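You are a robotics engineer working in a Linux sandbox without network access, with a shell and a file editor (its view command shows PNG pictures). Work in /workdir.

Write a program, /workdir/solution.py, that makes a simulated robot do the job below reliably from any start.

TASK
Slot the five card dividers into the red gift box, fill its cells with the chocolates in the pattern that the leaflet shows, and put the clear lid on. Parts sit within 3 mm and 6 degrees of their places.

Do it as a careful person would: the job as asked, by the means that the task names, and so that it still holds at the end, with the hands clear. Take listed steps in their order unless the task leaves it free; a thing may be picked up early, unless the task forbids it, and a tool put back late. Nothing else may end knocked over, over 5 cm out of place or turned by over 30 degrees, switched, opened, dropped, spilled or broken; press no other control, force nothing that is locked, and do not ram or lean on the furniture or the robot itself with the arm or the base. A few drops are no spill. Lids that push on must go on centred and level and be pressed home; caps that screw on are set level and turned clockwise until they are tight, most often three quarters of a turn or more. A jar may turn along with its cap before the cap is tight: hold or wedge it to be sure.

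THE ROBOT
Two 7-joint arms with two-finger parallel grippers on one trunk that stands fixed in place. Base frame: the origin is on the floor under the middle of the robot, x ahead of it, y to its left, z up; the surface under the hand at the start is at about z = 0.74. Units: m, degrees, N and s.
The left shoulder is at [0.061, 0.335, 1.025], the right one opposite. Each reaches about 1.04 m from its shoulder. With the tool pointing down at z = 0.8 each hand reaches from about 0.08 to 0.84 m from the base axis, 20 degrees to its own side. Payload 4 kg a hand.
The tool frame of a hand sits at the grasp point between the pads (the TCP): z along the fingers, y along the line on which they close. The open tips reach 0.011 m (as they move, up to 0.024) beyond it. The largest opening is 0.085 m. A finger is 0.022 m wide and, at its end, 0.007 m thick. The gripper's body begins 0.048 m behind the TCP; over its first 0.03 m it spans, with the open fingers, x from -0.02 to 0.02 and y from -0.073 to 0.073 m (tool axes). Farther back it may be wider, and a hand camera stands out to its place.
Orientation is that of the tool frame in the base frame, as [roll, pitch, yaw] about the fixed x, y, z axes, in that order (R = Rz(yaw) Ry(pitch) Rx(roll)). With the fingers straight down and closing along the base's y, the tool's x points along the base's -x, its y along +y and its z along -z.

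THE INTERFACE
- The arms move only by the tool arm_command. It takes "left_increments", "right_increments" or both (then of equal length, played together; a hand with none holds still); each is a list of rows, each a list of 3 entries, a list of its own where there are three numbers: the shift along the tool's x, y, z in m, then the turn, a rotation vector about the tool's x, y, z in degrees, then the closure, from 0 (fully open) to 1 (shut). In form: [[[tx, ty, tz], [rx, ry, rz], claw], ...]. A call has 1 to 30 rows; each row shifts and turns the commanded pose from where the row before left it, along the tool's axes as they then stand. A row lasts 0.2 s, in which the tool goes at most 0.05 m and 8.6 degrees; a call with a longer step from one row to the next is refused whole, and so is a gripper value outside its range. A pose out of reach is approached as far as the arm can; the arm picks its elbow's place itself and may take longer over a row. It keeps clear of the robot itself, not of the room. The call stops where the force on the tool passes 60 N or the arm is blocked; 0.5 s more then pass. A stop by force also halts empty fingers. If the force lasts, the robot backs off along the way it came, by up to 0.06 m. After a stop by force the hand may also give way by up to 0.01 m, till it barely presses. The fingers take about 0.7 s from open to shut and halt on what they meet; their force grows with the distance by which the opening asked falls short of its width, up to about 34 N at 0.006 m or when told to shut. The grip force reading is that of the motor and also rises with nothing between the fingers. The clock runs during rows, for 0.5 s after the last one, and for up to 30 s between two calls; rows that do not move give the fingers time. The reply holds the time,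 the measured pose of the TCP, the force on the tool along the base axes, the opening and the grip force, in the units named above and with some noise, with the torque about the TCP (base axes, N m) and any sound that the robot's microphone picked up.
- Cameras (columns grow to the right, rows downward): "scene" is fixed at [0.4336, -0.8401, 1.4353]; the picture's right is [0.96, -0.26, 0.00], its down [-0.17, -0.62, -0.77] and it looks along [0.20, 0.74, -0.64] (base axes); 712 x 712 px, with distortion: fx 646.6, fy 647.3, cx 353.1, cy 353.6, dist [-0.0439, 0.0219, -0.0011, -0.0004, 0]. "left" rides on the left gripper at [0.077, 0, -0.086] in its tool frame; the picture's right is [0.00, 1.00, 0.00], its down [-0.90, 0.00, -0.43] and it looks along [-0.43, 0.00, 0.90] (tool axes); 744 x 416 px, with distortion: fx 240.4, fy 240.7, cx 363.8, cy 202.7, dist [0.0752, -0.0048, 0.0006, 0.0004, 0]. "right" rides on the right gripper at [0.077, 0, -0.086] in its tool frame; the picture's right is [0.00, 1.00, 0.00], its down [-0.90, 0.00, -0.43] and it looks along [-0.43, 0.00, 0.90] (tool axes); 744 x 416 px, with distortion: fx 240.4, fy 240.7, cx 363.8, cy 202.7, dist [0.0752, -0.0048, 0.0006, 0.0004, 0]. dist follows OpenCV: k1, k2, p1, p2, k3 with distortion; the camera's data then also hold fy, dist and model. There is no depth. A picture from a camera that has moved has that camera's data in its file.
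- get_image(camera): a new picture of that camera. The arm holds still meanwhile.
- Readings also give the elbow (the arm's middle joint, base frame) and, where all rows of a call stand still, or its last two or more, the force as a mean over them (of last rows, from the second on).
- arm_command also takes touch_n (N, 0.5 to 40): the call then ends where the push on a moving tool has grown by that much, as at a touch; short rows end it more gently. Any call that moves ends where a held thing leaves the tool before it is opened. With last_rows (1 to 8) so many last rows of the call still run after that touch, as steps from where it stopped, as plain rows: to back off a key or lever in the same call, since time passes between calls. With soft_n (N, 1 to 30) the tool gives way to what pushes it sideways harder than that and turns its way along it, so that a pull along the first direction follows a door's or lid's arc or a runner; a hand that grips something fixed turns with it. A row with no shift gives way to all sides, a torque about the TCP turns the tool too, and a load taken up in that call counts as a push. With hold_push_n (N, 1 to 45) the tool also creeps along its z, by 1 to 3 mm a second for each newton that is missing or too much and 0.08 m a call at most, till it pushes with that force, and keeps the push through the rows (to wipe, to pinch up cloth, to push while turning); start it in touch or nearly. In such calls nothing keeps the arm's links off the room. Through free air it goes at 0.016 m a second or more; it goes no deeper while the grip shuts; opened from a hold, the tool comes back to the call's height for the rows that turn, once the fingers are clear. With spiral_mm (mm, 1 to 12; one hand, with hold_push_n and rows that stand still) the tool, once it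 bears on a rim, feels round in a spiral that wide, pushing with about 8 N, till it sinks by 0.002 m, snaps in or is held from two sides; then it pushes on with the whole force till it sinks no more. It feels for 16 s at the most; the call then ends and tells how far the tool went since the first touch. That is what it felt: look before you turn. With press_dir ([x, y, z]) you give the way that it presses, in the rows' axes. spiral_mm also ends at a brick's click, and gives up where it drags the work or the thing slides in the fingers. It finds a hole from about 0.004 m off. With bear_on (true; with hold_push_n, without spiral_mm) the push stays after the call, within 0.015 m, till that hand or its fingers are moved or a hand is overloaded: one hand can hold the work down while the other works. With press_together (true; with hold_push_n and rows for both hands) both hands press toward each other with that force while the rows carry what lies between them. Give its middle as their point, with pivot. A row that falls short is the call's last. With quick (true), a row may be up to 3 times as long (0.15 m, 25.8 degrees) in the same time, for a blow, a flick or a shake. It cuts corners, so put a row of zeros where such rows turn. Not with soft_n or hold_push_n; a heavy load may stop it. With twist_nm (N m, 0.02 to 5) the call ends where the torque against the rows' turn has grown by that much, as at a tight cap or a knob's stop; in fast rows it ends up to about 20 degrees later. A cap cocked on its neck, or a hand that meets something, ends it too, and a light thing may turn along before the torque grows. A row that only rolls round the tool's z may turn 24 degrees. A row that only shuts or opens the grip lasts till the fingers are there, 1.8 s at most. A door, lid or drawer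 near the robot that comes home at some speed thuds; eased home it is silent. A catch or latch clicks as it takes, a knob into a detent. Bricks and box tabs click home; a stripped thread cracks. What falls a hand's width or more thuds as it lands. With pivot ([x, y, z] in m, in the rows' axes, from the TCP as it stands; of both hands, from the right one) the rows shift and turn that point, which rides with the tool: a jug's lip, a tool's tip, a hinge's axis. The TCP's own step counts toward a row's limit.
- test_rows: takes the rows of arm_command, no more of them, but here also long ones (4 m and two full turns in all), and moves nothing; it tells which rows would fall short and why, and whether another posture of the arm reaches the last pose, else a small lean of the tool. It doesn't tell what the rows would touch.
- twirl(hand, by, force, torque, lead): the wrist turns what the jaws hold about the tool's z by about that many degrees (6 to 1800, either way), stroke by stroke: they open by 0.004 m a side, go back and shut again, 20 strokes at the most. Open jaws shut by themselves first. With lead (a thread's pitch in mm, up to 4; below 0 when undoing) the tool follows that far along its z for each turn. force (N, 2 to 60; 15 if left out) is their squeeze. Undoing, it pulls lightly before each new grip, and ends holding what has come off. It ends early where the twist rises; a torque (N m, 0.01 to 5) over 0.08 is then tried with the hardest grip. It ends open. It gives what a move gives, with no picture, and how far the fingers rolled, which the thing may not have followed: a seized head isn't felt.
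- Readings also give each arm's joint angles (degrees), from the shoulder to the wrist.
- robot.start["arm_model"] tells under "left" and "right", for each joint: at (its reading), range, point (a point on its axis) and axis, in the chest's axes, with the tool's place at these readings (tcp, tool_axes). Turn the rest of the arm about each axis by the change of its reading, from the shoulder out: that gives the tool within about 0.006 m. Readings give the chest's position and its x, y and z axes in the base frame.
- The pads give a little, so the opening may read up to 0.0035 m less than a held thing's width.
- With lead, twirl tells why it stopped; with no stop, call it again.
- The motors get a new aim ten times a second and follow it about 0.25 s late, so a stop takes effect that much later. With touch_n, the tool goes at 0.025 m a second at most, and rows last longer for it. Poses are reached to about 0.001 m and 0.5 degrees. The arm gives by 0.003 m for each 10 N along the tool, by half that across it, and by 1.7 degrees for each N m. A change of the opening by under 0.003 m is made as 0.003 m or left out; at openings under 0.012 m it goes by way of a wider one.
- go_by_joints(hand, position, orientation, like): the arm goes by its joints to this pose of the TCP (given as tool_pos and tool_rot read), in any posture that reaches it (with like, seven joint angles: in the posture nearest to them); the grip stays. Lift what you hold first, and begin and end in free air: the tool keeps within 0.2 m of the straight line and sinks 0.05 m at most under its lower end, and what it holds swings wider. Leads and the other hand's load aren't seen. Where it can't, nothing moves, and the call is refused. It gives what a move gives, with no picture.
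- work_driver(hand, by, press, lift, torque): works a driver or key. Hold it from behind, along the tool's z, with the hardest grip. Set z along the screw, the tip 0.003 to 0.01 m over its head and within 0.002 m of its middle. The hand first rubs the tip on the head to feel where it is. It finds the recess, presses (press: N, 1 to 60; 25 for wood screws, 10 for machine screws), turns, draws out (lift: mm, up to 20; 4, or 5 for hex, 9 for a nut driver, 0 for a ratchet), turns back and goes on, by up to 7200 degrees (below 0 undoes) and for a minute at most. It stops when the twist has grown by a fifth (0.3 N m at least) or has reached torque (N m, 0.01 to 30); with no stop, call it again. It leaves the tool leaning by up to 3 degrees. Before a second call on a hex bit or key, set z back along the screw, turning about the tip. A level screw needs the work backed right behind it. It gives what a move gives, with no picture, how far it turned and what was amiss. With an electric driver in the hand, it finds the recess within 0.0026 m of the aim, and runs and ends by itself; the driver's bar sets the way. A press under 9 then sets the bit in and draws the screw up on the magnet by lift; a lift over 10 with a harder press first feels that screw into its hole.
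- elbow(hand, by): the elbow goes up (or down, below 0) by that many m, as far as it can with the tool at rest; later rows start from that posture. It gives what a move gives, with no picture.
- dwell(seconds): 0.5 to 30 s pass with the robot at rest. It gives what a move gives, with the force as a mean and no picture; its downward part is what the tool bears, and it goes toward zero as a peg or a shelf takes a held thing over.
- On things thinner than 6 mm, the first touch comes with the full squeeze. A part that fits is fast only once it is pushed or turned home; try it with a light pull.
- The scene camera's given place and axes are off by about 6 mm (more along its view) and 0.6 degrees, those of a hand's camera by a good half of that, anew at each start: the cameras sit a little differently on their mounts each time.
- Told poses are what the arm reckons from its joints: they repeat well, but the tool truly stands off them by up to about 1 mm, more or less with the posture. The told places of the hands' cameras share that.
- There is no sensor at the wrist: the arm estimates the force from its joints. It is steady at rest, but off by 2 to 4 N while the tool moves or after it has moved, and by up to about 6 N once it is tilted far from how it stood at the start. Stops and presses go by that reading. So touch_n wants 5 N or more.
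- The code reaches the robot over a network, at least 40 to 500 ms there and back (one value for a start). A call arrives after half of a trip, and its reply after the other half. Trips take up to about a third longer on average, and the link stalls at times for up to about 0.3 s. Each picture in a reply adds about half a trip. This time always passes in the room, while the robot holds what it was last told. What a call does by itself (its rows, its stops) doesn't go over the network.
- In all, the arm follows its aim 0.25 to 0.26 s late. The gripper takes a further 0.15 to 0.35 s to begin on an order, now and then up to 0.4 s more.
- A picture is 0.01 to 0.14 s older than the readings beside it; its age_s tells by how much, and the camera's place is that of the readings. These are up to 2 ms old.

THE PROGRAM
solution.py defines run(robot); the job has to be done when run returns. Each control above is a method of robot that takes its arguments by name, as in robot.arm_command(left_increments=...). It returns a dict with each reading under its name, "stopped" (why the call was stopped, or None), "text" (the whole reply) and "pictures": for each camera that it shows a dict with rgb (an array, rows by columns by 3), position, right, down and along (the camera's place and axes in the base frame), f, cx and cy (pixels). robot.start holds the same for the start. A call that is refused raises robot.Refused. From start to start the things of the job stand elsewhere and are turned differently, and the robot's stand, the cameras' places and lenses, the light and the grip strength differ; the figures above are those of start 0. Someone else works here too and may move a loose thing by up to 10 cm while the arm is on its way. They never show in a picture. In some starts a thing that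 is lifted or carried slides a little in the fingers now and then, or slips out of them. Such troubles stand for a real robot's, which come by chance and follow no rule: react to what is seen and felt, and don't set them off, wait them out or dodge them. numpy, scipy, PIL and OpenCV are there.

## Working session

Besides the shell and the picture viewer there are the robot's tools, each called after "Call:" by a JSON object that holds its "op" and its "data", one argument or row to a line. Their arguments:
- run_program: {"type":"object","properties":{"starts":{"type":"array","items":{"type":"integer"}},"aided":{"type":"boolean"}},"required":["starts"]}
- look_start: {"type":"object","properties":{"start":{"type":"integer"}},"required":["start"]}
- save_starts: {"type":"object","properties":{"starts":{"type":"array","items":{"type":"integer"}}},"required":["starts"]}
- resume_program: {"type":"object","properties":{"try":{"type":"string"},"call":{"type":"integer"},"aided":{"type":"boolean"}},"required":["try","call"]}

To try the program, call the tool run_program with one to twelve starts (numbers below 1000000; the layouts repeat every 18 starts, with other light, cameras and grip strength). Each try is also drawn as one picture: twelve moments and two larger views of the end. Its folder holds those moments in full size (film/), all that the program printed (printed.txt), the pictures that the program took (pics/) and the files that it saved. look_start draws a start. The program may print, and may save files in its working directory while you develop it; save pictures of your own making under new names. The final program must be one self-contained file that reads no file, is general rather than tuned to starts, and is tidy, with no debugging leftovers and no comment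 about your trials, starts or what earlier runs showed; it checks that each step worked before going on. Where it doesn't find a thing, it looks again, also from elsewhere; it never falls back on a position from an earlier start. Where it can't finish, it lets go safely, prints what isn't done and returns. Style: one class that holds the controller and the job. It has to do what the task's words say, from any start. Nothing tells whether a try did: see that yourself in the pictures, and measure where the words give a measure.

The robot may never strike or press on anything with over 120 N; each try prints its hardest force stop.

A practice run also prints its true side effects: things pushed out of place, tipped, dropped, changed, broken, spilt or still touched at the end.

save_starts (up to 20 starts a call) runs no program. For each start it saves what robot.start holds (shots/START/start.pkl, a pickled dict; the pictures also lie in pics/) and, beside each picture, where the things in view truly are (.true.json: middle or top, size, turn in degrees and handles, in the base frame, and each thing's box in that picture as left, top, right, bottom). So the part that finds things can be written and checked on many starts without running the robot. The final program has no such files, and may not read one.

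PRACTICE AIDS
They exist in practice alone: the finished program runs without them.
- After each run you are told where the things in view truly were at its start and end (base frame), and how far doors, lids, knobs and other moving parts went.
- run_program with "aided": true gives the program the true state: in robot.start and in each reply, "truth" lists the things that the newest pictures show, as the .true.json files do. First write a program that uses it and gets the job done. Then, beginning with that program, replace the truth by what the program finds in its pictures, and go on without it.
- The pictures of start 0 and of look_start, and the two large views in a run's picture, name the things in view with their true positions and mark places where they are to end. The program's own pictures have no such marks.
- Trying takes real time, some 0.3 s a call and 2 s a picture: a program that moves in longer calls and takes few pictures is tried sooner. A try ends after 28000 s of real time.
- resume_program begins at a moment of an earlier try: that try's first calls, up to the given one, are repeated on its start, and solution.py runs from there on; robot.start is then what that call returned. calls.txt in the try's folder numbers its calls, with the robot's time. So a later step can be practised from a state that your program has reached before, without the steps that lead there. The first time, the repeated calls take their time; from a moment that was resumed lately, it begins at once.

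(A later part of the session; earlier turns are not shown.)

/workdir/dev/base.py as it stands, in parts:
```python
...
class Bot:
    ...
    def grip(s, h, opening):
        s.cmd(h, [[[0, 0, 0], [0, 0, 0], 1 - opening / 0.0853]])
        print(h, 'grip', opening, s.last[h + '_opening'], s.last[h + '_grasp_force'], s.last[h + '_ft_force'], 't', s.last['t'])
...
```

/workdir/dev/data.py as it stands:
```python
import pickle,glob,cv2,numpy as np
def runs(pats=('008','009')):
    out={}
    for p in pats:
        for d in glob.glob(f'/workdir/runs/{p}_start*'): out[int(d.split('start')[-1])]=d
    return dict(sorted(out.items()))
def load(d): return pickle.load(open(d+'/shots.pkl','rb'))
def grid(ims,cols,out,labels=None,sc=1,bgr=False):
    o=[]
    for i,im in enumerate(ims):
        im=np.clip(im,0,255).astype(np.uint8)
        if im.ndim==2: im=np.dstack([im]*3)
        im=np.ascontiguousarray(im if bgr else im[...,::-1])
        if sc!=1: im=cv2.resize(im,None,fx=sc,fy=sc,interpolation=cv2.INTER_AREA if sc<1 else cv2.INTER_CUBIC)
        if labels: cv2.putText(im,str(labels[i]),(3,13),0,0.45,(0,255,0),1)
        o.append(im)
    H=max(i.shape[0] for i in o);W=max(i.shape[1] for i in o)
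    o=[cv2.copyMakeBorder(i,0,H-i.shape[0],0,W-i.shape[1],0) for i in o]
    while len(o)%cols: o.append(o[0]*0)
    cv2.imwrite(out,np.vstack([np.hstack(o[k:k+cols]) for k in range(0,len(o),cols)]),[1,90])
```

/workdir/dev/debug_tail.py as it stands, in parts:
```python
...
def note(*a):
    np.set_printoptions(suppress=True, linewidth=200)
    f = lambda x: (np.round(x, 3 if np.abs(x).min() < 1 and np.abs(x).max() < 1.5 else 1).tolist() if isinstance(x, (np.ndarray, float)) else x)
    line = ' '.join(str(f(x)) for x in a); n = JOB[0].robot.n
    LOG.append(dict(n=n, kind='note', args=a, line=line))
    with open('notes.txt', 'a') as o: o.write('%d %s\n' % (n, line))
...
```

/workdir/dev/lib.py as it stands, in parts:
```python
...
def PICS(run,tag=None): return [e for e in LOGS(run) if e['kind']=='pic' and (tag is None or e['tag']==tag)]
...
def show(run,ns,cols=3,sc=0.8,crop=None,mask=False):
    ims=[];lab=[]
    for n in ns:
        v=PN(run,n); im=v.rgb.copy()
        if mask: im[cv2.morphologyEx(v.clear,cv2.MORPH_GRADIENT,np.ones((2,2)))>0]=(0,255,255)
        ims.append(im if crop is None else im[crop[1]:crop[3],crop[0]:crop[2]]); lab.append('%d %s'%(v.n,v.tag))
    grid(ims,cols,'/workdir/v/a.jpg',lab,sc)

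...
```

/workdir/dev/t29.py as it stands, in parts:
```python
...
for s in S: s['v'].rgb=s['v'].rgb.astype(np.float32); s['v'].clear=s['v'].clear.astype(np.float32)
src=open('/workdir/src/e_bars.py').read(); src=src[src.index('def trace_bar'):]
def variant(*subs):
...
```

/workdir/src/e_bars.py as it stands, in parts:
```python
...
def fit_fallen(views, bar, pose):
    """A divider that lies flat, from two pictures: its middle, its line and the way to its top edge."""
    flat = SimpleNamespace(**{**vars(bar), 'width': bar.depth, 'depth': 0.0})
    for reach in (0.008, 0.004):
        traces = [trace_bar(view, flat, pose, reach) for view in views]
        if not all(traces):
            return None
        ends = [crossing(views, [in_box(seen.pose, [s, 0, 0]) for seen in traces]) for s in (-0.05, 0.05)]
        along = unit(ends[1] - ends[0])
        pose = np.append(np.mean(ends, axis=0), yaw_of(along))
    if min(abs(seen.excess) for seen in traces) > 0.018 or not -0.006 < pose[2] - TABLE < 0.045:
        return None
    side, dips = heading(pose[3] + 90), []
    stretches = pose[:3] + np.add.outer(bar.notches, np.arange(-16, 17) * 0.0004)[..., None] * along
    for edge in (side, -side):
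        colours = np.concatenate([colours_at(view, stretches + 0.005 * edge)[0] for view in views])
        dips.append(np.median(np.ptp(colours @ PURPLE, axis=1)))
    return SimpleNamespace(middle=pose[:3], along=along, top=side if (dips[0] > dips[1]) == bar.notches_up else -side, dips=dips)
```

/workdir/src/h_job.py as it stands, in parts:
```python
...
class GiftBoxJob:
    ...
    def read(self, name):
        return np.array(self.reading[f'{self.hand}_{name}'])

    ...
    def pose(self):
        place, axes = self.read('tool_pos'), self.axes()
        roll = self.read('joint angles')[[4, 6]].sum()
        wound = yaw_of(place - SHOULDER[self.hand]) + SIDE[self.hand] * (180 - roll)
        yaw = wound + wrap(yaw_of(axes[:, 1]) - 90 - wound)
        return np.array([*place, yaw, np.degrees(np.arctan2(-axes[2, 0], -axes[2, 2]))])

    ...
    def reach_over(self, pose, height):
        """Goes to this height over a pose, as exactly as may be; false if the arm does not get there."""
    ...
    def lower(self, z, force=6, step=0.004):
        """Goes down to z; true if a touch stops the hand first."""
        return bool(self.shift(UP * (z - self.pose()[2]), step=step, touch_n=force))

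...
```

```bash
cd /workdir && sed -n 260,730p src/h_job.py
```

```text
            if pick is None:
                continue
            for flip in (0, 180):
                put = reachable(hand, hand_pose(goal[:3] - down, goal[3] + turn + flip, tilt, bar.jaws[1]))
                if put is not None:
                    cost = abs(tilt) + 8 * (hand != self.hand) + abs(wrap(turn, 90)) / 10 + abs(put[3] - pick[3]) / 100
                    grips.append((cost, hand, pick))
        return min(grips, key=lambda grip: grip[0])[1:] if grips else (None, None)

    def take_bar(self, bar, slot, hint):
        """Finds a bar and grips it; gives the hand's pose in the bar's frame, or None."""
        def spot(views):
            return [pose for pose in rough_bars(views, bar) if bar is RIBBON or beyond(self.box, BOX_OUTSIDE, pose) > 0]

        for pose in self.search(spot, 'left', hint):
            for reach in (0.012, 0.005, 0.005, 0.005):
                hand, grip = self.bar_grip(bar, pose, slot)
                if hand is None:
                    break
                self.use(hand)
                self.jaws(FULL_OPENING)
                view = self.look(backed(grip, bar.stand_off))
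                seen = trace_bar(view, bar, pose, reach)
                note('lying', bar.name, seen and seen.pose * [1e3, 1e3, 1e3, 1], seen and seen.whole, seen and seen.excess * 1e3)
                if not seen or seen.whole and abs(seen.excess) > 0.027:
                    break
                if seen.whole and abs(seen.excess) > 0.007:    # it is higher or lower than was thought
                    seen.pose[:3] += (view.eye - seen.pose[:3]) * seen.excess / (bar.length + seen.excess)
                moved, pose = np.linalg.norm((seen.pose - pose)[:3]), seen.pose
                if moved < 0.004 and (hold := self.grip_bar(bar, pose, slot, bar.jaws[0])) is not None:
                    self.rest = pose
                    return hold
        return None if bar is RIBBON else self.take_fallen(bar, slot)

    def grip_bar(self, bar, pose, slot, opening):
        """Closes on the bar at this pose; gives the hand's pose in the bar's frame, or None."""
        grip = self.bar_grip(bar, pose, slot, [self.hand])[1]
        if grip is None:
            return None
        self.jaws(opening)
        if self.reach_over(grip, 0.025) and self.lower(grip[2]):
            note('touch', (self.pose()[2] - grip[2]) * 1e3)
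            self.shift(UP * 0.002)
        if self.pose()[2] < grip[2] + 0.005:
            self.jaws(0)
            note('bite', bar.name, self.read('opening') * 1e3, grip)
            if self.holds(bar.jaws[1]):
                return np.append((self.pose()[:3] - pose[:3]) @ turned(pose[3]), self.pose()[3:] - [pose[3], 0])
            self.jaws(opening)
        self.shift(UP * 0.06)
        return None

    def edge_grips(self, bar, slot, middle, along):
        """The hands and poses that take a fallen divider by its edges, near an end, for the other hand."""
        grips = []
        for hand, way in product(SIDE, (along, -along)):
            tips = middle - way * (bar.length / 2 - 0.014) - UP * 0.004
            poses = [reachable(hand, hand_pose(tips, yaw_of(way), tilt, bar.depth))
                     for tilt in sorted(range(-30, 31, 3), key=abs)]
            if self.bar_grip(bar, np.array([*MEETING, 0]), slot, [OTHER[hand]])[0]:
                grips += [(hand, pose) for pose in poses if pose is not None][:1]
        return sorted(grips, key=lambda grip: abs(grip[1][4]))

    def take_fallen(self, bar, slot):
        """Gets a divider that has fallen flat upright into a hand; gives the hand's pose in its frame, or None."""
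        for pose in rough_fallen(self.overview(), bar):
            for hand, grip in self.edge_grips(bar, slot, pose[:3], heading(pose[3]))[:1]:
                self.use(hand)
                self.jaws(FULL_OPENING)
                over = backed(grip + [*(0.03 * heading(grip[3])), 0, 0], 0.08)
                views = [self.look(over + [*(side * heading(grip[3] + 90)), 0, 0]) for side in (0.03, -0.03)]
                near = (found for found in rough_fallen(views, bar) if np.linalg.norm((found - pose)[:2]) < 0.03)
                card = fit_fallen(views, bar, next(near, pose))
                note('fallen', pose, card and card.middle * 1e3, card and card.along, card and card.top, card and np.array(card.dips))
                for hand, grip in self.edge_grips(bar, slot, card.middle, card.along) if card else []:
                    self.use(hand)
                    self.jaws(bar.depth + 0.008)
                    if self.reach_over(grip, 0.025) and self.lower(grip[2], step=0.002) is not None and self.pose()[2] < grip[2] + 0.007:
                        self.jaws(bar.depth - 0.004)
                        note('edges', (self.pose()[2] - grip[2]) * 1e3, self.read('opening') * 1e3, self.read('grasp_force'), grip)
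                        if self.holds(bar.depth):
                            return self.hand_over(bar, slot, card)
                        self.jaws(bar.depth + 0.008)
                    self.rise()
        return None

    def hand_over(self, bar, slot, card):
        """Turns the divider that is held by its edges upright, and takes it with the other hand."""
        giver, pick, hold = self.hand, self.pose(), None
        middle, along = np.array([card.middle - pick[:3], card.along]) @ self.axes()
        self.travel(reachable(giver, np.array([*MEETING, 180 * (card.top @ self.axes()[:, 1] * SIDE[giver] > 0), 0])))
        upright = self.axes()
        self.turn_to(Rotation.from_euler('x', -90 * SIDE[giver], degrees=True).as_matrix() @ upright)
        if self.holds(bar.depth):
            top = self.read('tool_pos') + self.axes() @ middle + UP * bar.depth / 2
            pose, self.hand = np.append(top, yaw_of(self.axes() @ along)), OTHER[giver]
            note('meeting', pose, self.reading[giver + '_joint angles'])
            hold = self.grip_bar(bar, pose, slot, 0.03)
            if hold is None:
                self.park()
            self.hand = giver
        if hold is None:
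            self.turn_to(upright)
            if self.holds(bar.depth) and self.reach_over(pick, 0.025):
                self.lower(pick[2])
            self.jaws(bar.depth + 0.008)
            self.rise()
            return None
        self.jaws(0.035)
        self.shift(-0.18 * self.axes()[:, 2])
        self.turn_to(upright)
        self.use(OTHER[giver])
        return hold

    def carry_pose(self, goal, hold):
        """The hand's pose that has the held bar at the goal, either way round; None if out of reach."""
        poses = [reachable(self.hand, np.array([*in_box(end, hold[:3]), end[3] + hold[3], hold[4]]), 0.012)
                 for end in (goal, goal + [0, 0, 0, 180])]
        now = self.pose()[3]
        return min((pose for pose in poses if pose is not None), key=lambda pose: abs(pose[3] - now), default=None)

    def line_up(self, bar, slot, hold, nudge):
        """Brings the held bar just over its slot; gives the hand's height when it is home, or None."""
        for looks in range(7):
            goal = self.slot_pose(bar, slot)
            home = self.carry_pose(np.append(in_box(goal, nudge), goal[3]), hold)
            if home is None:
                return None
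            miss = abs(raised(home, home[2] + 0.03) - self.pose())
            if not (self.reach_over(home, 0.03) and self.holds(bar.jaws[1])):
                return None
            if looks and miss[:3].max() < 0.0025 and miss[3] < 1.5:
                return home[2]
            view, hand = self.look(), self.pose()
            frame = np.append(hand[:3] - turned(hand[3] - hold[3]) @ hold[:3], hand[3] - hold[3])
            seen = trace_bar(view, bar, frame, 0.006)
            note('held', bar.name, seen and (seen.pose - frame) * [1e3, 1e3, 1e3, 1], seen and seen.whole, seen and seen.excess * 1e3)
            if seen:
                hold[:3], hold[3] = (hand[:3] - seen.pose[:3]) @ turned(seen.pose[3]), hand[3] - seen.pose[3]
            self.see_box(view)
        return None

    def slot_in(self, bar, slot, hold):
        """Lowers the held bar into its slot and presses it home; false if it will not go in."""
        for aside in (0, 0.0012, -0.0012):
            home = self.line_up(bar, slot, hold, (0, aside, 0))
            if home is None:
                return False
            for slide in (0, 0.002, -0.004):    # an end that has come down on the rim is eased off it
                if slide:
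                    self.shift(UP * 0.006)
                    self.shift(slide * heading(self.slot_pose(bar, slot)[3]), step=0.002)
                self.lower(home - 0.003)
                note('seat', bar.name, (self.pose()[2] - home) * 1e3, self.read('ft_force'))
                if self.pose()[2] < home + 0.0065:
                    self.lower(home - 0.01, bar.press, step=0.001)
                    note('pressed', bar.name, (self.pose()[2] - home) * 1e3, self.read('ft_force'))
                    self.jaws(bar.jaws[0])
                    self.rise()
                    return True
            self.rise()
        return False

    def put_back(self, bar, hold):
        rest = None if self.rest is None else self.carry_pose(self.rest, hold)
        if rest is None or not self.reach_over(rest, 0.03):
            raise RuntimeError(f'the {bar.name} could be neither fitted nor put back')
        self.lower(rest[2] - 0.003)
        self.jaws(bar.jaws[0])
        self.rise()

    def bar_in_place(self, bar, slot):
        """Looks at a slot from above; gives whether its bar sits well, and where a bar is seen there."""
        self.jaws(FULL_OPENING)
        view = self.look()
        if bar is not RIBBON and not self.see_box(view):    # a lid that is on hides the box's outline
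            view = self.look(raised(self.stance(self.slot_pose(bar, slot)[:3]), HOVER))
        goal = self.slot_pose(bar, slot)
        seen = trace_bar(view, bar, goal, 0.008)
        note('after', bar.name, seen and np.append((seen.pose - goal)[:3] @ turned(goal[3]) * 1e3, (seen.pose - goal)[3]), seen and seen.whole, seen and seen.excess * 1e3)
        if seen is None:
            return False, None
        miss = abs(seen.pose - goal)
        return miss[:2].max() < 0.0035 and miss[3] < 3 and seen.excess < 0.007, seen.pose

    def fit_bar(self, bar, slot):
        """Takes a bar and puts it into its slot, until it is seen to sit there."""
        hint = None
        for _ in range(6):
            hold, hint = self.take_bar(bar, slot, hint), None
            if hold is None:
                continue
            if not self.slot_in(bar, slot, hold) and self.holds(bar.jaws[1]):
                self.put_back(bar, hold)
                hint = self.rest
                continue
            sits, hint = self.bar_in_place(bar, slot)
            if sits:
                return
        raise RuntimeError(f'the {bar.name} could not be fitted')

    # ------------------------------------------------------------ chocolates

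    def lid(self):
        poses = [pose for pose in rough_bars(self.overview(), RIBBON)
                 if beyond(self.box, BOX_FLANGE, pose) > 0.03 and not behind_sheet(self.leaflet, pose[:3])]
        return poses[0] if poses else None

    def hand_for(self, *points):
        """The hand that gets to all these points with the least lean."""
        def cost(hand):
            poses = [self.stance(point, hand) for point in points]
            leans = [60 if pose is None else abs(pose[4]) for pose in poses]
            return max(leans) + 40 * (poses[0] is None) + 8 * (hand != self.hand)
        return min(SIDE, key=cost)

    def examine(self, kind, point):
        """The chocolate at about this point, from three close pictures; None if there is none."""
        pose = self.stance(point)
        if pose is None:
            return None
        self.jaws(FULL_OPENING)
        views = [self.look(self.view_of(point))]
        pose = backed(pose, HOVER - pose[2])
        views += [self.look(pose + [*(side * heading(pose[3] + 90)), 0, 0]) for side in (0.045, -0.045)]
        chocolate = fit_chocolate(views, kind, point)
        chocolate.views = views
        note('examine', kind, point, chocolate.middle * 1e3, chocolate.axis, chocolate.score)
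        on_table = abs(chocolate.middle[2] - TABLE - 0.02) < 0.02 and beyond(self.box, BOX_OUTSIDE, chocolate.middle) > 0.01
        return chocolate if on_table and chocolate.score > LEAST_SCORE[kind] else None

    def find_chocolate(self, kind, cell, hint):
        def spot(views):
            lid = self.lid()
            return [found.middle for found in rough_chocolates(views) if found.kind == kind
                    and beyond(self.box, BOX_OUTSIDE, found.middle) > 0.003
                    and (lid is None or beyond(lid, LID_SIZE, found.middle) > 0)]

        for point in self.search(spot, 'right', hint):
            self.use(self.hand_for(point, cell))
            if chocolate := self.examine(kind, point):
                return chocolate
        raise LookupError(f'no more {kind} chocolates were found')

    def over_cell(self, cell, tilt, held):
        """The pose from which a chocolate, held at this point of the tool, drops into the cell."""
        now, poses = self.pose()[3], []
        for turn in range(0, 360, 15):
            axes = tool_axes(self.box[3] + turn, tilt)
            z = TABLE + BOX_RIM + 0.0012 - tip_reach(PINCH) * axes[2, 2] + corner_drop(tilt)
            pose = reachable(self.hand, np.array([*(cell - axes @ held)[:2], z, self.box[3] + turn, tilt]))
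            if pose is not None:
                poses.append((abs(wrap(turn - 45, 90)) + abs(pose[3] - now) / 12, pose))
        return min(poses, key=lambda found: found[0])[1] if poses else None

    def chocolate_grip(self, chocolate, cell):
        """The pose to take a chocolate in, and the tilt to set it down in if it cannot go straight to its cell."""
        middle, axis, now = chocolate.middle, chocolate.axis, self.pose()[3]
        under = TIPS_UNDER_MIDDLE[chocolate.kind]
        room = room_plan(chocolate.views, middle[2] - under, self.lid())
        upright, grips = axis[2] > np.cos(np.radians(20)), []
        for tilt in range(-35, 26, 5) if upright else range(-60, 31, 5):
            direct = upright and abs(tilt) <= 20 and self.over_cell(cell, tilt, UP * 0.02) is not None
            for yaw in yaw_of(axis) + np.arange(0, 360, 10):
                axes = tool_axes(yaw, tilt)
                pose = reachable(self.hand, hand_pose(middle + under * axes[:, 2], yaw, tilt, PINCH))
                if pose is None:
                    continue
                put = np.clip(tilt + np.degrees(np.arctan2(axis @ heading(yaw), axis[2])), -62, 30)
                lean = np.degrees(np.arccos(np.clip((tool_axes(yaw, put) @ axes.T @ axis)[2], -1, 1)))
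                cost = abs(tilt) / 10 if direct else 2.5 + (abs(tilt) + abs(put)) / 100 + lean / 20
                if lean > 35:
                    cost, put = 7 + abs(tilt) / 30, tilt
                cost += 10 * ramp(abs(axis @ axes[:, 1]), 0.3, 0.6)
                cost += 800 * crowding(room, self.leaflet, pose, hand_shape(WIDE), 0.005) + abs(pose[3] - now) / 300
                grips.append((cost, pose, None if direct else put))
        note('grip', *min(grips, key=lambda grip: grip[0]) if grips else '')
        return min(grips, key=lambda grip: grip[0])[1:] if grips else (None, None)

    def take_chocolate(self, chocolate, grip, opening=WIDE):
        """Lifts a chocolate; gives the place of its middle in the tool's frame, or None."""
        self.jaws(opening)
        if self.reach_over(grip, 0.03) and self.lower(grip[2]):
            note('touch', (self.pose()[2] - grip[2]) * 1e3)
            self.shift(UP * 0.002)
        if self.pose()[2] < grip[2] + 0.011:
            self.jaws(SQUEEZE)
        held = (chocolate.middle - self.pose()[:3]) @ self.axes() * [1, 0, 1]
        note('gripped', self.read('opening') * 1e3, held * 1e3)
        if not self.holds(PINCH):
            self.jaws(opening)
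        self.rise()
        return held if self.holds(PINCH) else None

    def set_down(self, held, tilt, cell):
        """Puts the held chocolate on a free spot from which it is easy to get to its cell."""
        room = room_plan(self.overview(), TABLE + 0.005, self.lid())
        spots = np.dstack([PLAN, np.full(room.shape, TABLE + MIDDLE)])[::12, ::12].reshape(-1, 3)
        spots = spots[(room_at(room, spots) > 0.045) & (beyond(self.box, BOX_FLANGE, spots) > 0.05)]
        bringer, now, shape = self.hand_for(cell), self.pose(), hand_shape(WIDE)
        spots = spots[abs(np.linalg.norm((spots - SHOULDER[bringer])[:, :2], axis=1) - 0.5) < 0.17]
        for spot in sorted(spots, key=lambda spot: np.linalg.norm(spot - now[:3]) + np.linalg.norm(spot - cell)):
            poses = [reachable(self.hand, np.array([*(spot - tool_axes(yaw, tilt) @ held), yaw, tilt]))
                     for yaw in range(0, 360, 20)]
            poses = [pose for pose in poses if pose is not None and crowding(room, self.leaflet, pose, shape, 0.02) == 0]
            if not poses:
                continue
            pose = min(poses, key=lambda pose: abs(pose[3] - now[3]))
            view = self.look(backed(pose, 0.09))
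            if not self.holds(PINCH):
                return None
            rgb, clear = colours_at(view, spot + lattice(0.024, 0.003, np.eye(3)[:2])[:, None])
            note('stage', pose, np.sum(clear * (likeness(rgb, 'wood') < 0.5)), clear.mean())
            if np.sum(clear * (likeness(rgb, 'wood') < 0.5)) < 25 and self.reach_over(pose, 0.025):
                if self.lower(pose[2] - 0.006):
                    note('touch', (self.pose()[2] - pose[2]) * 1e3)
                    self.shift(UP * 0.001)
                self.jaws(WIDE)
                self.rise()
                return spot
        raise RuntimeError('there is no free spot to set a chocolate down on')

    def drop_in(self, index, held):
        """Lets the held chocolate go just over its cell, unless something is in the way there."""
        for _ in range(4):
            pose = self.over_cell(in_box(self.box, CELLS[index]), round(self.pose()[4] / 5) * 5, held)
            if pose is None or not self.holds(PINCH):
                return
            pose = self.approach(pose)
            if pose is not None and self.holds(PINCH):
                if self.lower(pose[2]):
                    note('touch', (self.pose()[2] - pose[2]) * 1e3)
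                    self.shift(UP * 0.0015)
                if self.pose()[2] < pose[2] + 0.004:
                    note('release', index, (self.pose() - pose) * [1e3, 1e3, 1e3, 1, 1], pose[4])
                    self.jaws(self.read('opening') + 0.0025)
                    self.jaws(PINCH + 0.007)
                self.rise()
                return

    def bring(self, index, hint):
        """Brings a chocolate to an empty cell; gives where it is if it got only part of the way."""
        cell = in_box(self.box, CELLS[index])
        for _ in range(8):
            chocolate = self.find_chocolate(self.leaflet.pattern[index], cell, hint)
            grip, put = self.chocolate_grip(chocolate, cell)
            held = None if grip is None else self.take_chocolate(chocolate, grip)
            hint = None if grip is None else chocolate.middle
            if held is not None and put is not None:
                hint = self.set_down(held, put, cell)
            elif held is not None:
                self.drop_in(index, held)
                return self.set_down(held, grip[4], cell) if self.holds(PINCH) else None
        return hint

    def crown_pose(self, point, across, opening):
        """The pose with the fingertips just clear of the box about a point, closing along the given yaw."""
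        self.use(self.hand_for(point))
        corners = point + np.array(list(product((-1, 1), (-1, 1), [0]))) * [opening / 2 + 0.009, 0.012, 0] @ turned(across).T
        floor = BOX_RIM if beyond(self.box, BOX_INSIDE, corners).max() > 0 else LONG.seat
        poses = [reachable(self.hand, hand_pose(np.append(point[:2], TABLE + floor + 0.0013 + corner_drop(tilt)),
                                                across + turn, tilt, opening))
                 for tilt in range(-30, 26, 3) for turn in (90, -90)]
        now = self.pose()[3]
        return min((pose for pose in poses if pose is not None),
                   key=lambda pose: abs(pose[4]) + abs(pose[3] - now) / 100, default=None)

    def centre(self, chocolate, cell, extra):
        """Straddles the top of a chocolate and pushes it to the middle of its cell, without a squeeze."""
        way = (cell - chocolate.middle) * [1, 1, 0]
        opening = 2 * (girth(chocolate.kind, BOX_RIM - BOX_FLOOR) + PLAY)
        pose = self.crown_pose(chocolate.middle, yaw_of(way), opening)
        self.jaws(opening)
        if pose is not None and (pose := self.approach(pose)) is not None and not self.lower(pose[2]):
            if abs(self.pose()[2] - pose[2]) > 0.0006:
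                self.lower(pose[2])
            gap = self.read('opening')
            tips = self.pose()[:3] + tip_reach(gap) * self.axes()[:, 2]
            slack = gap / 2 - girth(chocolate.kind, tips[2] - TABLE - BOX_FLOOR)
            end = pose[:3] + way + (slack + extra) * unit(way)
            note('centre', (self.pose() - pose) * [1e3, 1e3, 1e3, 1, 1], pose[4], (tips[2] - TABLE) * 1e3, slack * 1e3, extra * 1e3)
            for _ in range(2):
                if (end - self.pose()[:3]) @ unit(way) > 0.0006:
                    self.shift((end - self.pose()[:3]) * [1, 1, 0], step=0.002)
            note('pushed', (self.pose()[:3] - end) * 1e3, self.read('ft_force'))
        self.rise()

    def take_out(self, chocolate, cell, turn):
        """Lifts a chocolate out of a cell by its top, and gives where it was set down."""
        grip = self.crown_pose(chocolate.middle, self.box[3] + turn, 0.033)
        held = None if grip is None else self.take_chocolate(chocolate, grip - [0, 0, 0.002, 0, 0], 0.033)
        return None if held is None else self.set_down(held, grip[4], cell)

    def look_into(self, index):
        """The middle of a cell's floor, and the chocolate that is seen in it."""
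        self.jaws(FULL_OPENING)
        for _ in range(4):
            cell = in_box(self.box, CELLS[index])
            view = self.look(self.view_of(cell))
            if self.see_box(view) and np.linalg.norm(in_box(self.box, CELLS[index]) - cell) < 0.015:
                cell = in_box(self.box, CELLS[index])
                return cell, cell_content(view, cell)
        raise RuntimeError('the cells could not be seen')

    def fill_cell(self, index):
        """Works on a cell till its chocolate stands in the middle of it; true if it did so already."""
        kind, hint, pushed, extra = self.leaflet.pattern[index], None, np.zeros(3), 0.0
        for steps in range(9):
            cell, content = self.look_into(index)
            note('cell', index, kind, content and (content.kind, content.upright), content and (content.middle - cell)[:2] @ turned(self.box[3])[:2, :2] * 1e3)
            off = None if content is None else (content.middle - cell) * [1, 1, 0]
            if content is None:
                hint = self.bring(index, hint)
            elif content.kind != kind or not content.upright:
                spot = self.take_out(content, cell, 90 * steps)
                hint = spot if content.kind == kind else None
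            elif np.linalg.norm(off) > 0.002 + 0.0001 * self.pushes[index] + 0.0004 * (steps == 0):
                extra, pushed = np.clip(extra - 0.6 * off @ pushed, -0.0025, 0.0025), -unit(off)
                self.pushes[index] += 1
                self.centre(content, cell, extra)
            else:
                return steps == 0
        return False

    def fill_box(self):
        """Goes through the cells until a whole round finds nothing left to do."""
        order = sorted(range(len(CELLS)), key=lambda index: list(BODY).index(self.leaflet.pattern[index]))
        for _ in range(4):
            done, trouble = 0, 'the chocolates would not stay in their places'
            for index in order:
                try:
                    done += self.fill_cell(index)
                except LookupError as missing:    # it may turn up in a wrong cell
                    note('NOTFOUND', str(missing))
                    trouble = str(missing)
            if done == len(CELLS):
                return
        raise RuntimeError(trouble)

    # ------------------------------------------------------------ the whole

    def work(self):
        self.use('left')
        for bar, slot in SLOTS:
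            self.fit_bar(bar, slot)
        self.to_do.remove('the dividers')
        self.read_pattern()
        self.fill_box()
        self.to_do.remove('the chocolates')
        self.fit_bar(RIBBON, (0, 0, 90))
        self.to_do.remove('the lid')
        self.park()

    def let_go(self):
        """Lowers whatever the working hand holds till it rests, opens, and goes clear."""
        if self.holds(float(self.read('opening'))):
            self.lower(TABLE + 0.026)
            self.jaws(self.read('opening') + 0.01)
        self.rise()
        self.park()


def run(robot):
    job = GiftBoxJob(robot)
    try:
        job.work()
    except (RuntimeError, robot.Refused) as trouble:
        print(f"Not done: {', '.join(job.to_do) or 'moving the hand clear'}, because {trouble}.")
        with suppress(RuntimeError, robot.Refused):
            job.let_go()
```

```bash
cd /workdir && ls runs/025_start36 runs/025_start36/film && cat runs/025_start36/notes.txt | tail -20 && cat dev/lib.py && cat dev/build.py && cat dev/rep.py
```

```text
runs/025_start36:
calls.txt
film
film.png
log.pkl
notes.txt
pics
printed.txt
solution.py

runs/025_start36/film:
00_90s.png
01_104s.png
02_110s.png
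03_123s.png
04_132s.png
05_149s.png
06_157s.png
07_178s.png
08_188s.png
09_208s.png
10_220s.png
11_240s.png
23 lying long divider None None None
31 lying long divider None None None
47 lying long divider None None None
51 fallen [0.6, 0.3, 0.8, 84.0] [612.6, 327.9, 756.5] [0.138, 0.99, 0.004] [-0.99, 0.138, 0.0] [52.7, 4.2]
59 edges -0.64 16.1 16.6 [0.6, 0.3, 0.8, 82.1, 0.0]
63 meeting [0.4, -0.0, 0.9, 179.2] [-30.1, 80.1, -50.3, 108.6, -65.2, 42.4, 73.5]
69 bite long divider 2.4 [0.4, -0.0, 0.9, -180.8, 0.0]
77 held long divider [0.823, 0.171, 0.0, -0.388] True 2.5
78 seat long divider 0.545 [0.8, -0.5, 6.0]
79 pressed long divider 0.545 [0.9, -0.3, 2.2]
83 after long divider [-0.2, -0.56, 0.0, -0.01] True 4.2
83 END t=240 cpu=5
import sys,glob; sys.path.insert(0,'/workdir/dev')
from data import *
exec(''.join(open(f).read() for f in sorted(glob.glob('/workdir/src/*.py'))))
def V(s,mount=np.zeros(6)):
    h=s['cam']; l=s['last']
    v=make_view(s,np.array(l[h+'_tool_pos']),Rotation.from_euler('xyz',l[h+'_tool_rot'],degrees=True).as_matrix(),l[h+'_opening'],mount); v.tag=s.get('tag'); v.truth=s.get('truth'); return v
def tbox(s):
    t=[t for t in s['truth'] if 'box' in t['name']]; return np.array([*t[0]['centre'][:2],0.74,t[0]['yaw']]) if t else None
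def berr(b,t): return None if b is None else np.round([*(b[:3]-t[:3])*1e3,wrap(b[3]-t[3],180)],1)
np.set_printoptions(suppress=True,linewidth=200)
def LOGS(run):
    d=run if run.startswith('/') else '/workdir/runs/'+run
    L=pickle.load(open(d+'/log.pkl','rb'))
    for e in L: e['dir']=d
    for e,f in zip([e for e in L if e['kind']=='pic'][::-1],sorted([f for f in glob.glob(d+'/pics/*.png') if '/000_' not in f],key=lambda f:-int(f.split('/')[-1].split('_')[0]))): e['file']=f
    return L
def PV(e):
    s=dict(e); s['rgb']=cv2.imread(e['file'])[...,::-1]
    v=V(s,np.zeros(6) if e['mount'] is None else e['mount']); h=e['cam']; l=e['last']
    v.tcp=np.array(l[h+'_tool_pos']); v.R=Rotation.from_euler('xyz',l[h+'_tool_rot'],degrees=True).as_matrix(); v.opening=l[h+'_opening']; v.n=e['n']; v.box=e['box']; return v
def PICS(run,tag=None): return [e for e in LOGS(run) if e['kind']=='pic' and (tag is None or e['tag']==tag)]
def PN(run,n): return PV([e for e in PICS(run) if e['n']>=n][0])
def show(run,ns,cols=3,sc=0.8,crop=None,mask=False):
    ims=[];lab=[]
    for n in ns:
        v=PN(run,n); im=v.rgb.copy()
        if mask: im[cv2.morphologyEx(v.clear,cv2.MORPH_GRADIENT,np.ones((2,2)))>0]=(0,255,255)
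        ims.append(im if crop is None else im[crop[1]:crop[3],crop[0]:crop[2]]); lab.append('%d %s'%(v.n,v.tag))
    grid(ims,cols,'/workdir/v/a.jpg',lab,sc)

NOTES=[]
def note(*a): NOTES.append(a)
def cells(items,cols=6,sc=1.3,half=0.04):
    """Top-down close-ups of (run, n, cell index) with the fitted content."""
    ims=[];lab=[]
    for run,n,i in items:
        v=PN(run,n); b=fit_box(v,v.box); b=v.box if b is None else b; k=int(half/0.0004)
        g=np.dstack([*np.meshgrid(np.arange(-k,k)*0.0004,-np.arange(-k,k)*0.0004),np.full((2*k,2*k),MIDDLE)])+CELLS[i]
        im=np.ascontiguousarray(colours_at(v,in_box(b,g))[0]); c=cell_content(v,in_box(b,CELLS[i])); cv2.drawMarker(im,(k,k),(0,255,0),cv2.MARKER_CROSS,8)
        if c: o=(c.middle-in_box(b,CELLS[i]))@turned(b[3])/0.0004; cv2.circle(im,(int(k+o[0]),int(k-o[1])),34,(0,255,255) if c.upright else (255,0,0),1)
        ims.append(im); lab.append('%s %d %s'%(run[9:],v.n,[round(float(x),2) for x in NOTES[-1] if not isinstance(x,str)]))
    grid(ims,cols,'/workdir/v/a.jpg',lab,sc)
def exams(run):
    """(kind, note args, two views) of each examine call."""
    P=[];out=[]
    for e in LOGS(run):
        if e['kind']=='pic' and e['tag']=='examine': P.append(e)
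        if e['kind']=='note' and e['args'][0]=='examine': out.append((e['args'][1],e['args'],P[-2:]))
    return out
def closeup(v,p,half=0.028):
    s=unit(p-v.eye); a=unit(np.cross(v.axes[:,1],s)); k=np.arange(-100,100)*half/100
    return np.ascontiguousarray(colours_at(v,p+np.dstack(np.meshgrid(k,k))@np.array([a,np.cross(s,a)]))[0])
import glob,sys,re
src='\n\n\n'.join(open(f).read().strip('\n') for f in sorted(glob.glob('/workdir/src/*.py')))+'\n'
if 'final' in sys.argv:
    src=''.join(l for l in src.splitlines(True) if not l.lstrip().startswith('note(') and '#DEV' not in l)
else:
    src+=open('/workdir/dev/debug_tail.py').read()
    r=''
    if 'resume' in sys.argv:
        import pickle,numpy as np
        run,n,code=sys.argv[sys.argv.index('resume')+1:][:3]; L=[e for e in pickle.load(open('/workdir/runs/'+run+'/log.pkl','rb')) if e['n']<=int(n)]
        P=[e for e in L if e['kind']=='pic']; M={e['cam']:e['mount'].tolist() for e in P if e['mount'] is not None}
        r='job.mount={k:np.array(v) for k,v in %r.items()}\njob.box=np.array(%r)\njob.hand=%r\n'%(M,P[-1]['box'].tolist(),P[-1]['cam'])
        r+='job.reading=job.robot.arm_command(**{job.hand+"_increments":[[[0,0,0],[0,0,0],0.0]]})\n' if 'hold' not in sys.argv else ''
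        r+=code.replace(';;','\n')
    src+='\nRESUME=%r\n'%r
open('/workdir/solution.py','w').write(src); compile(src,'s','exec'); print(len(src.splitlines()),'lines')
"""Short report of what was out of the ordinary in runs."""
import sys,pickle,numpy as np,glob
for run in sorted(sum([glob.glob('/workdir/runs/'+r+'*') for r in sys.argv[1:]],[])):
    L=[e for e in pickle.load(open(run+'/log.pkl','rb'))]; N=[e for e in L if e['kind']=='note']; print('==',run.split('/')[-1])
    first=[];rel=False;final={};out=[]
    for e in N:
        a=e['args']; k=a[0]; odd=False
        if k in('STOPPED','TEXT','touch','stage','JOINTS','REFUSED','NOTFOUND','centre','fallen','edges','meeting'): odd=True
        if k=='FAILED': out.append('%d FAILED %s'%(e['n'],' | '.join(l.strip().split(' in ')[-1] for l in a[1].splitlines() if 'File' in l or 'Error' in l)))
        if k.startswith('END'): out.append(e['line'])
        if k=='seat': odd=abs(a[2])>1.5
        if k=='held': odd=a[2] is None or np.abs(a[2]).max()>2 or (a[3] and abs(a[4])>6.5)
        if k=='lying': odd=a[2] is None
        if k=='after': odd=a[2] is None or np.abs(a[2]).max()>2 or a[4]>5.5
        if k=='examine': odd=a[4][2]<0.99 and a[5]>0.15
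        if k=='gripped': odd=not 23.5<a[1]<28.5
        if k=='grip': odd=len(a)<2 or a[1]>4.5
        if k=='release': rel=True
        if k=='cell':
            ok=a[3] and a[3][0]==a[2] and a[3][1]; odd=(a[3] is not None or rel) and not ok or ok and np.linalg.norm(a[4])>2.4
            if ok: final[a[1]]=np.linalg.norm(a[4])
            if ok and rel: first.append('%s%.1f'%(a[2][0],np.linalg.norm(a[4])))
            rel=False
        if k=='TEXT' and sum('TEXT' in o for o in out)>2: odd=False
        if odd: out.append('%d %s'%(e['n'],e['line'][:130]))
    print('\n'.join(out if len(out)<26 else out[:22]+['...']+out[-3:])); print('drops',' '.join(first),'| pushes',sum(e['args'][0]=='pushed' for e in N),'| worst final %.1f'%max(final.values(),default=0),'| surveys',sum(e.get('tag')=='survey' for e in L)//3)
```

```bash
cd /workdir/dev && cat debug_tail.py && python -c "
from lib import *
P=PICS('025_start36')
for t in P[-1]['truth']:
    if 'divider' in t['name']: print(t)
for t in PICS('023_start36')[0]['truth']:
    if 'divider' in t['name']: print(t)
show('025_start36',[P[-2]['n'],P[-1]['n']],2,1.3)
"
```

```text
# ================================================================ development only
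import pickle, time, traceback
LOG = []
class Tap:
    def __init__(s, robot):
        s.r = robot; s.start = robot.start; s.Refused = robot.Refused; s.n = 0; s.last = robot.start
    def slim(s, d): return {k: v for k, v in d.items() if k not in ('pictures', 'text', 'arm_model')}
    def arm_command(s, **kw):
        r = s.r.arm_command(**kw); s.n += 1; s.last = r
        LOG.append(dict(n=s.n, kind='arm', opts={k: v for k, v in kw.items() if 'incr' not in k}, reading=s.slim(r)))
        if r['stopped'] and 'changed by as much' not in r['stopped']: note('STOPPED', r['stopped'][:200])
        for line in r['text'].splitlines():
            if 'sound' in line.lower() or 'heard' in line.lower() or 'short' in line.lower(): note('TEXT', line[:160])
        return r
    def go_by_joints(s, **kw):
        try: r = s.r.go_by_joints(**kw)
        except s.Refused as e: note('REFUSED', str(e)[:300]); raise
        s.n += 1; s.last = r
        LOG.append(dict(n=s.n, kind='arm', opts=kw, reading=s.slim(r))); note('JOINTS', r['stopped'], np.array(r[kw['hand'] + '_joint angles']), r['t'])
        return r
    def get_image(s, camera):
        r = s.r.get_image(camera=camera); s.n += 1
        import sys
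        f = sys._getframe(2)
        LOG.append(dict(n=s.n, kind='pic', cam=camera, tag=f.f_code.co_name, truth=r.get('truth'), last=s.slim(s.last), mount=JOB[0].mount.get(camera), box=None if JOB[0].box is None else JOB[0].box.copy(),
                        **{k: v for k, v in r['pictures'][camera].items() if k != 'rgb'}))
        return r
JOB = []
def note(*a):
    np.set_printoptions(suppress=True, linewidth=200)
    f = lambda x: (np.round(x, 3 if np.abs(x).min() < 1 and np.abs(x).max() < 1.5 else 1).tolist() if isinstance(x, (np.ndarray, float)) else x)
    line = ' '.join(str(f(x)) for x in a); n = JOB[0].robot.n
    LOG.append(dict(n=n, kind='note', args=a, line=line))
    with open('notes.txt', 'a') as o: o.write('%d %s\n' % (n, line))
def run(robot):
    JOB.append(GiftBoxJob(Tap(robot)))
    try:
        if RESUME: exec(RESUME, dict(globals(), job=JOB[0]))
        else: JOB[0].work()
    except Exception as e:
        note('FAILED', traceback.format_exc()); print('FAILED', repr(e))
    finally:
        note('END t=%.0f cpu=%.0f' % (JOB[0].reading['t'], time.process_time()))
        pickle.dump(LOG, open('log.pkl', 'wb'))
{'name': 'long card divider', 'centre': [0.579, 0.016, 0.752], 'size': [0.158, 0.002, 0.016], 'yaw': 0.0, 'tilt': 0, 'foot_top_z': [0.744, 0.76]}
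{'name': 'long card divider', 'centre': [0.579, 0.056, 0.752], 'size': [0.158, 0.002, 0.016], 'yaw': 180.0, 'tilt': 0, 'foot_top_z': [0.744, 0.76]}
{'name': 'short card divider', 'centre': [0.493, 0.344, 0.756], 'size': [0.118, 0.002, 0.016], 'yaw': -98.0, 'tilt': 0, 'foot_top_z': [0.748, 0.764]}
{'name': 'short card divider', 'centre': [0.525, 0.34, 0.756], 'size': [0.118, 0.002, 0.016], 'yaw': -98.0, 'tilt': 0, 'foot_top_z': [0.748, 0.764]}
{'name': 'short card divider', 'centre': [0.587, 0.332, 0.756], 'size': [0.118, 0.002, 0.016], 'yaw': -98.0, 'tilt': 9, 'foot_top_z': [0.748, 0.764]}
{'name': 'long card divider', 'centre': [0.621, 0.327, 0.756], 'size': [0.158, 0.002, 0.016], 'yaw': -98.0, 'tilt': 0, 'foot_top_z': [0.748, 0.764]}
{'name': 'long card divider', 'centre': [0.558, 0.336, 0.756], 'size': [0.158, 0.002, 0.016], 'yaw': -98.0, 'tilt': 0, 'foot_top_z': [0.748, 0.764]}
{'name': 'short card divider', 'centre': [0.494, 0.344, 0.756], 'size': [0.118, 0.002, 0.016], 'yaw': -98.0, 'tilt': 0, 'foot_top_z': [0.748, 0.764]}
{'name': 'short card divider', 'centre': [0.526, 0.34, 0.756], 'size': [0.118, 0.002, 0.016], 'yaw': -98.0, 'tilt': 0, 'foot_top_z': [0.748, 0.764]}
{'name': 'short card divider', 'centre': [0.589, 0.331, 0.756], 'size': [0.118, 0.002, 0.016], 'yaw': -98.0, 'tilt': 0, 'foot_top_z': [0.748, 0.764]}
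```

View /workdir/v/a.jpg

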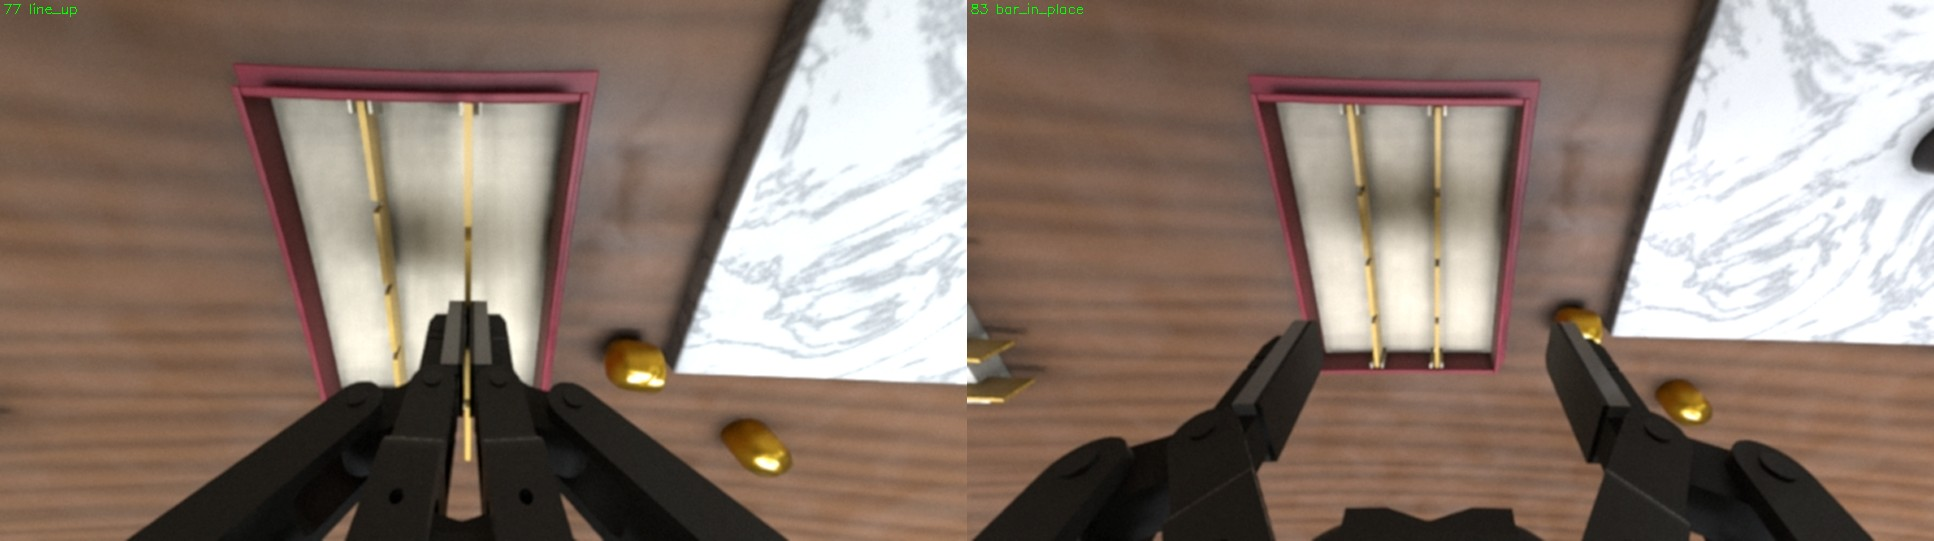

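```bash
cd /workdir && cp -r src src_bak3 && python - <<'E'
import re
def sub(f,a,b):
    s=open(f).read(); assert s.count(a)==1,(f,a,s.count(a)); open(f,'w').write(s.replace(a,b))
sub('src/e_bars.py',"""    return SimpleNamespace(middle=pose[:3], along=along, top=side if (dips[0] > dips[1]) == bar.notches_up else -side, dips=dips)""",
"""    note('dips', np.array(dips))
    top = side if (dips[0] > dips[1]) == bar.notches_up else -side
    return SimpleNamespace(middle=pose[:3], along=along, top=top)
""")
sub('src/h_job.py',""", card and card.top, card and np.array(card.dips))""",""", card and card.top)""")
sub('src/h_job.py',"""                    if self.reach_over(grip, 0.025) and self.lower(grip[2], step=0.002) is not None and self.pose()[2] < grip[2] + 0.007:
""","""                    if self.reach_over(grip, 0.025):
                        self.lower(grip[2], step=0.002)
                    if self.pose()[2] < grip[2] + 0.007:
""")
E
python dev/build.py
```

```text
1558 lines
```

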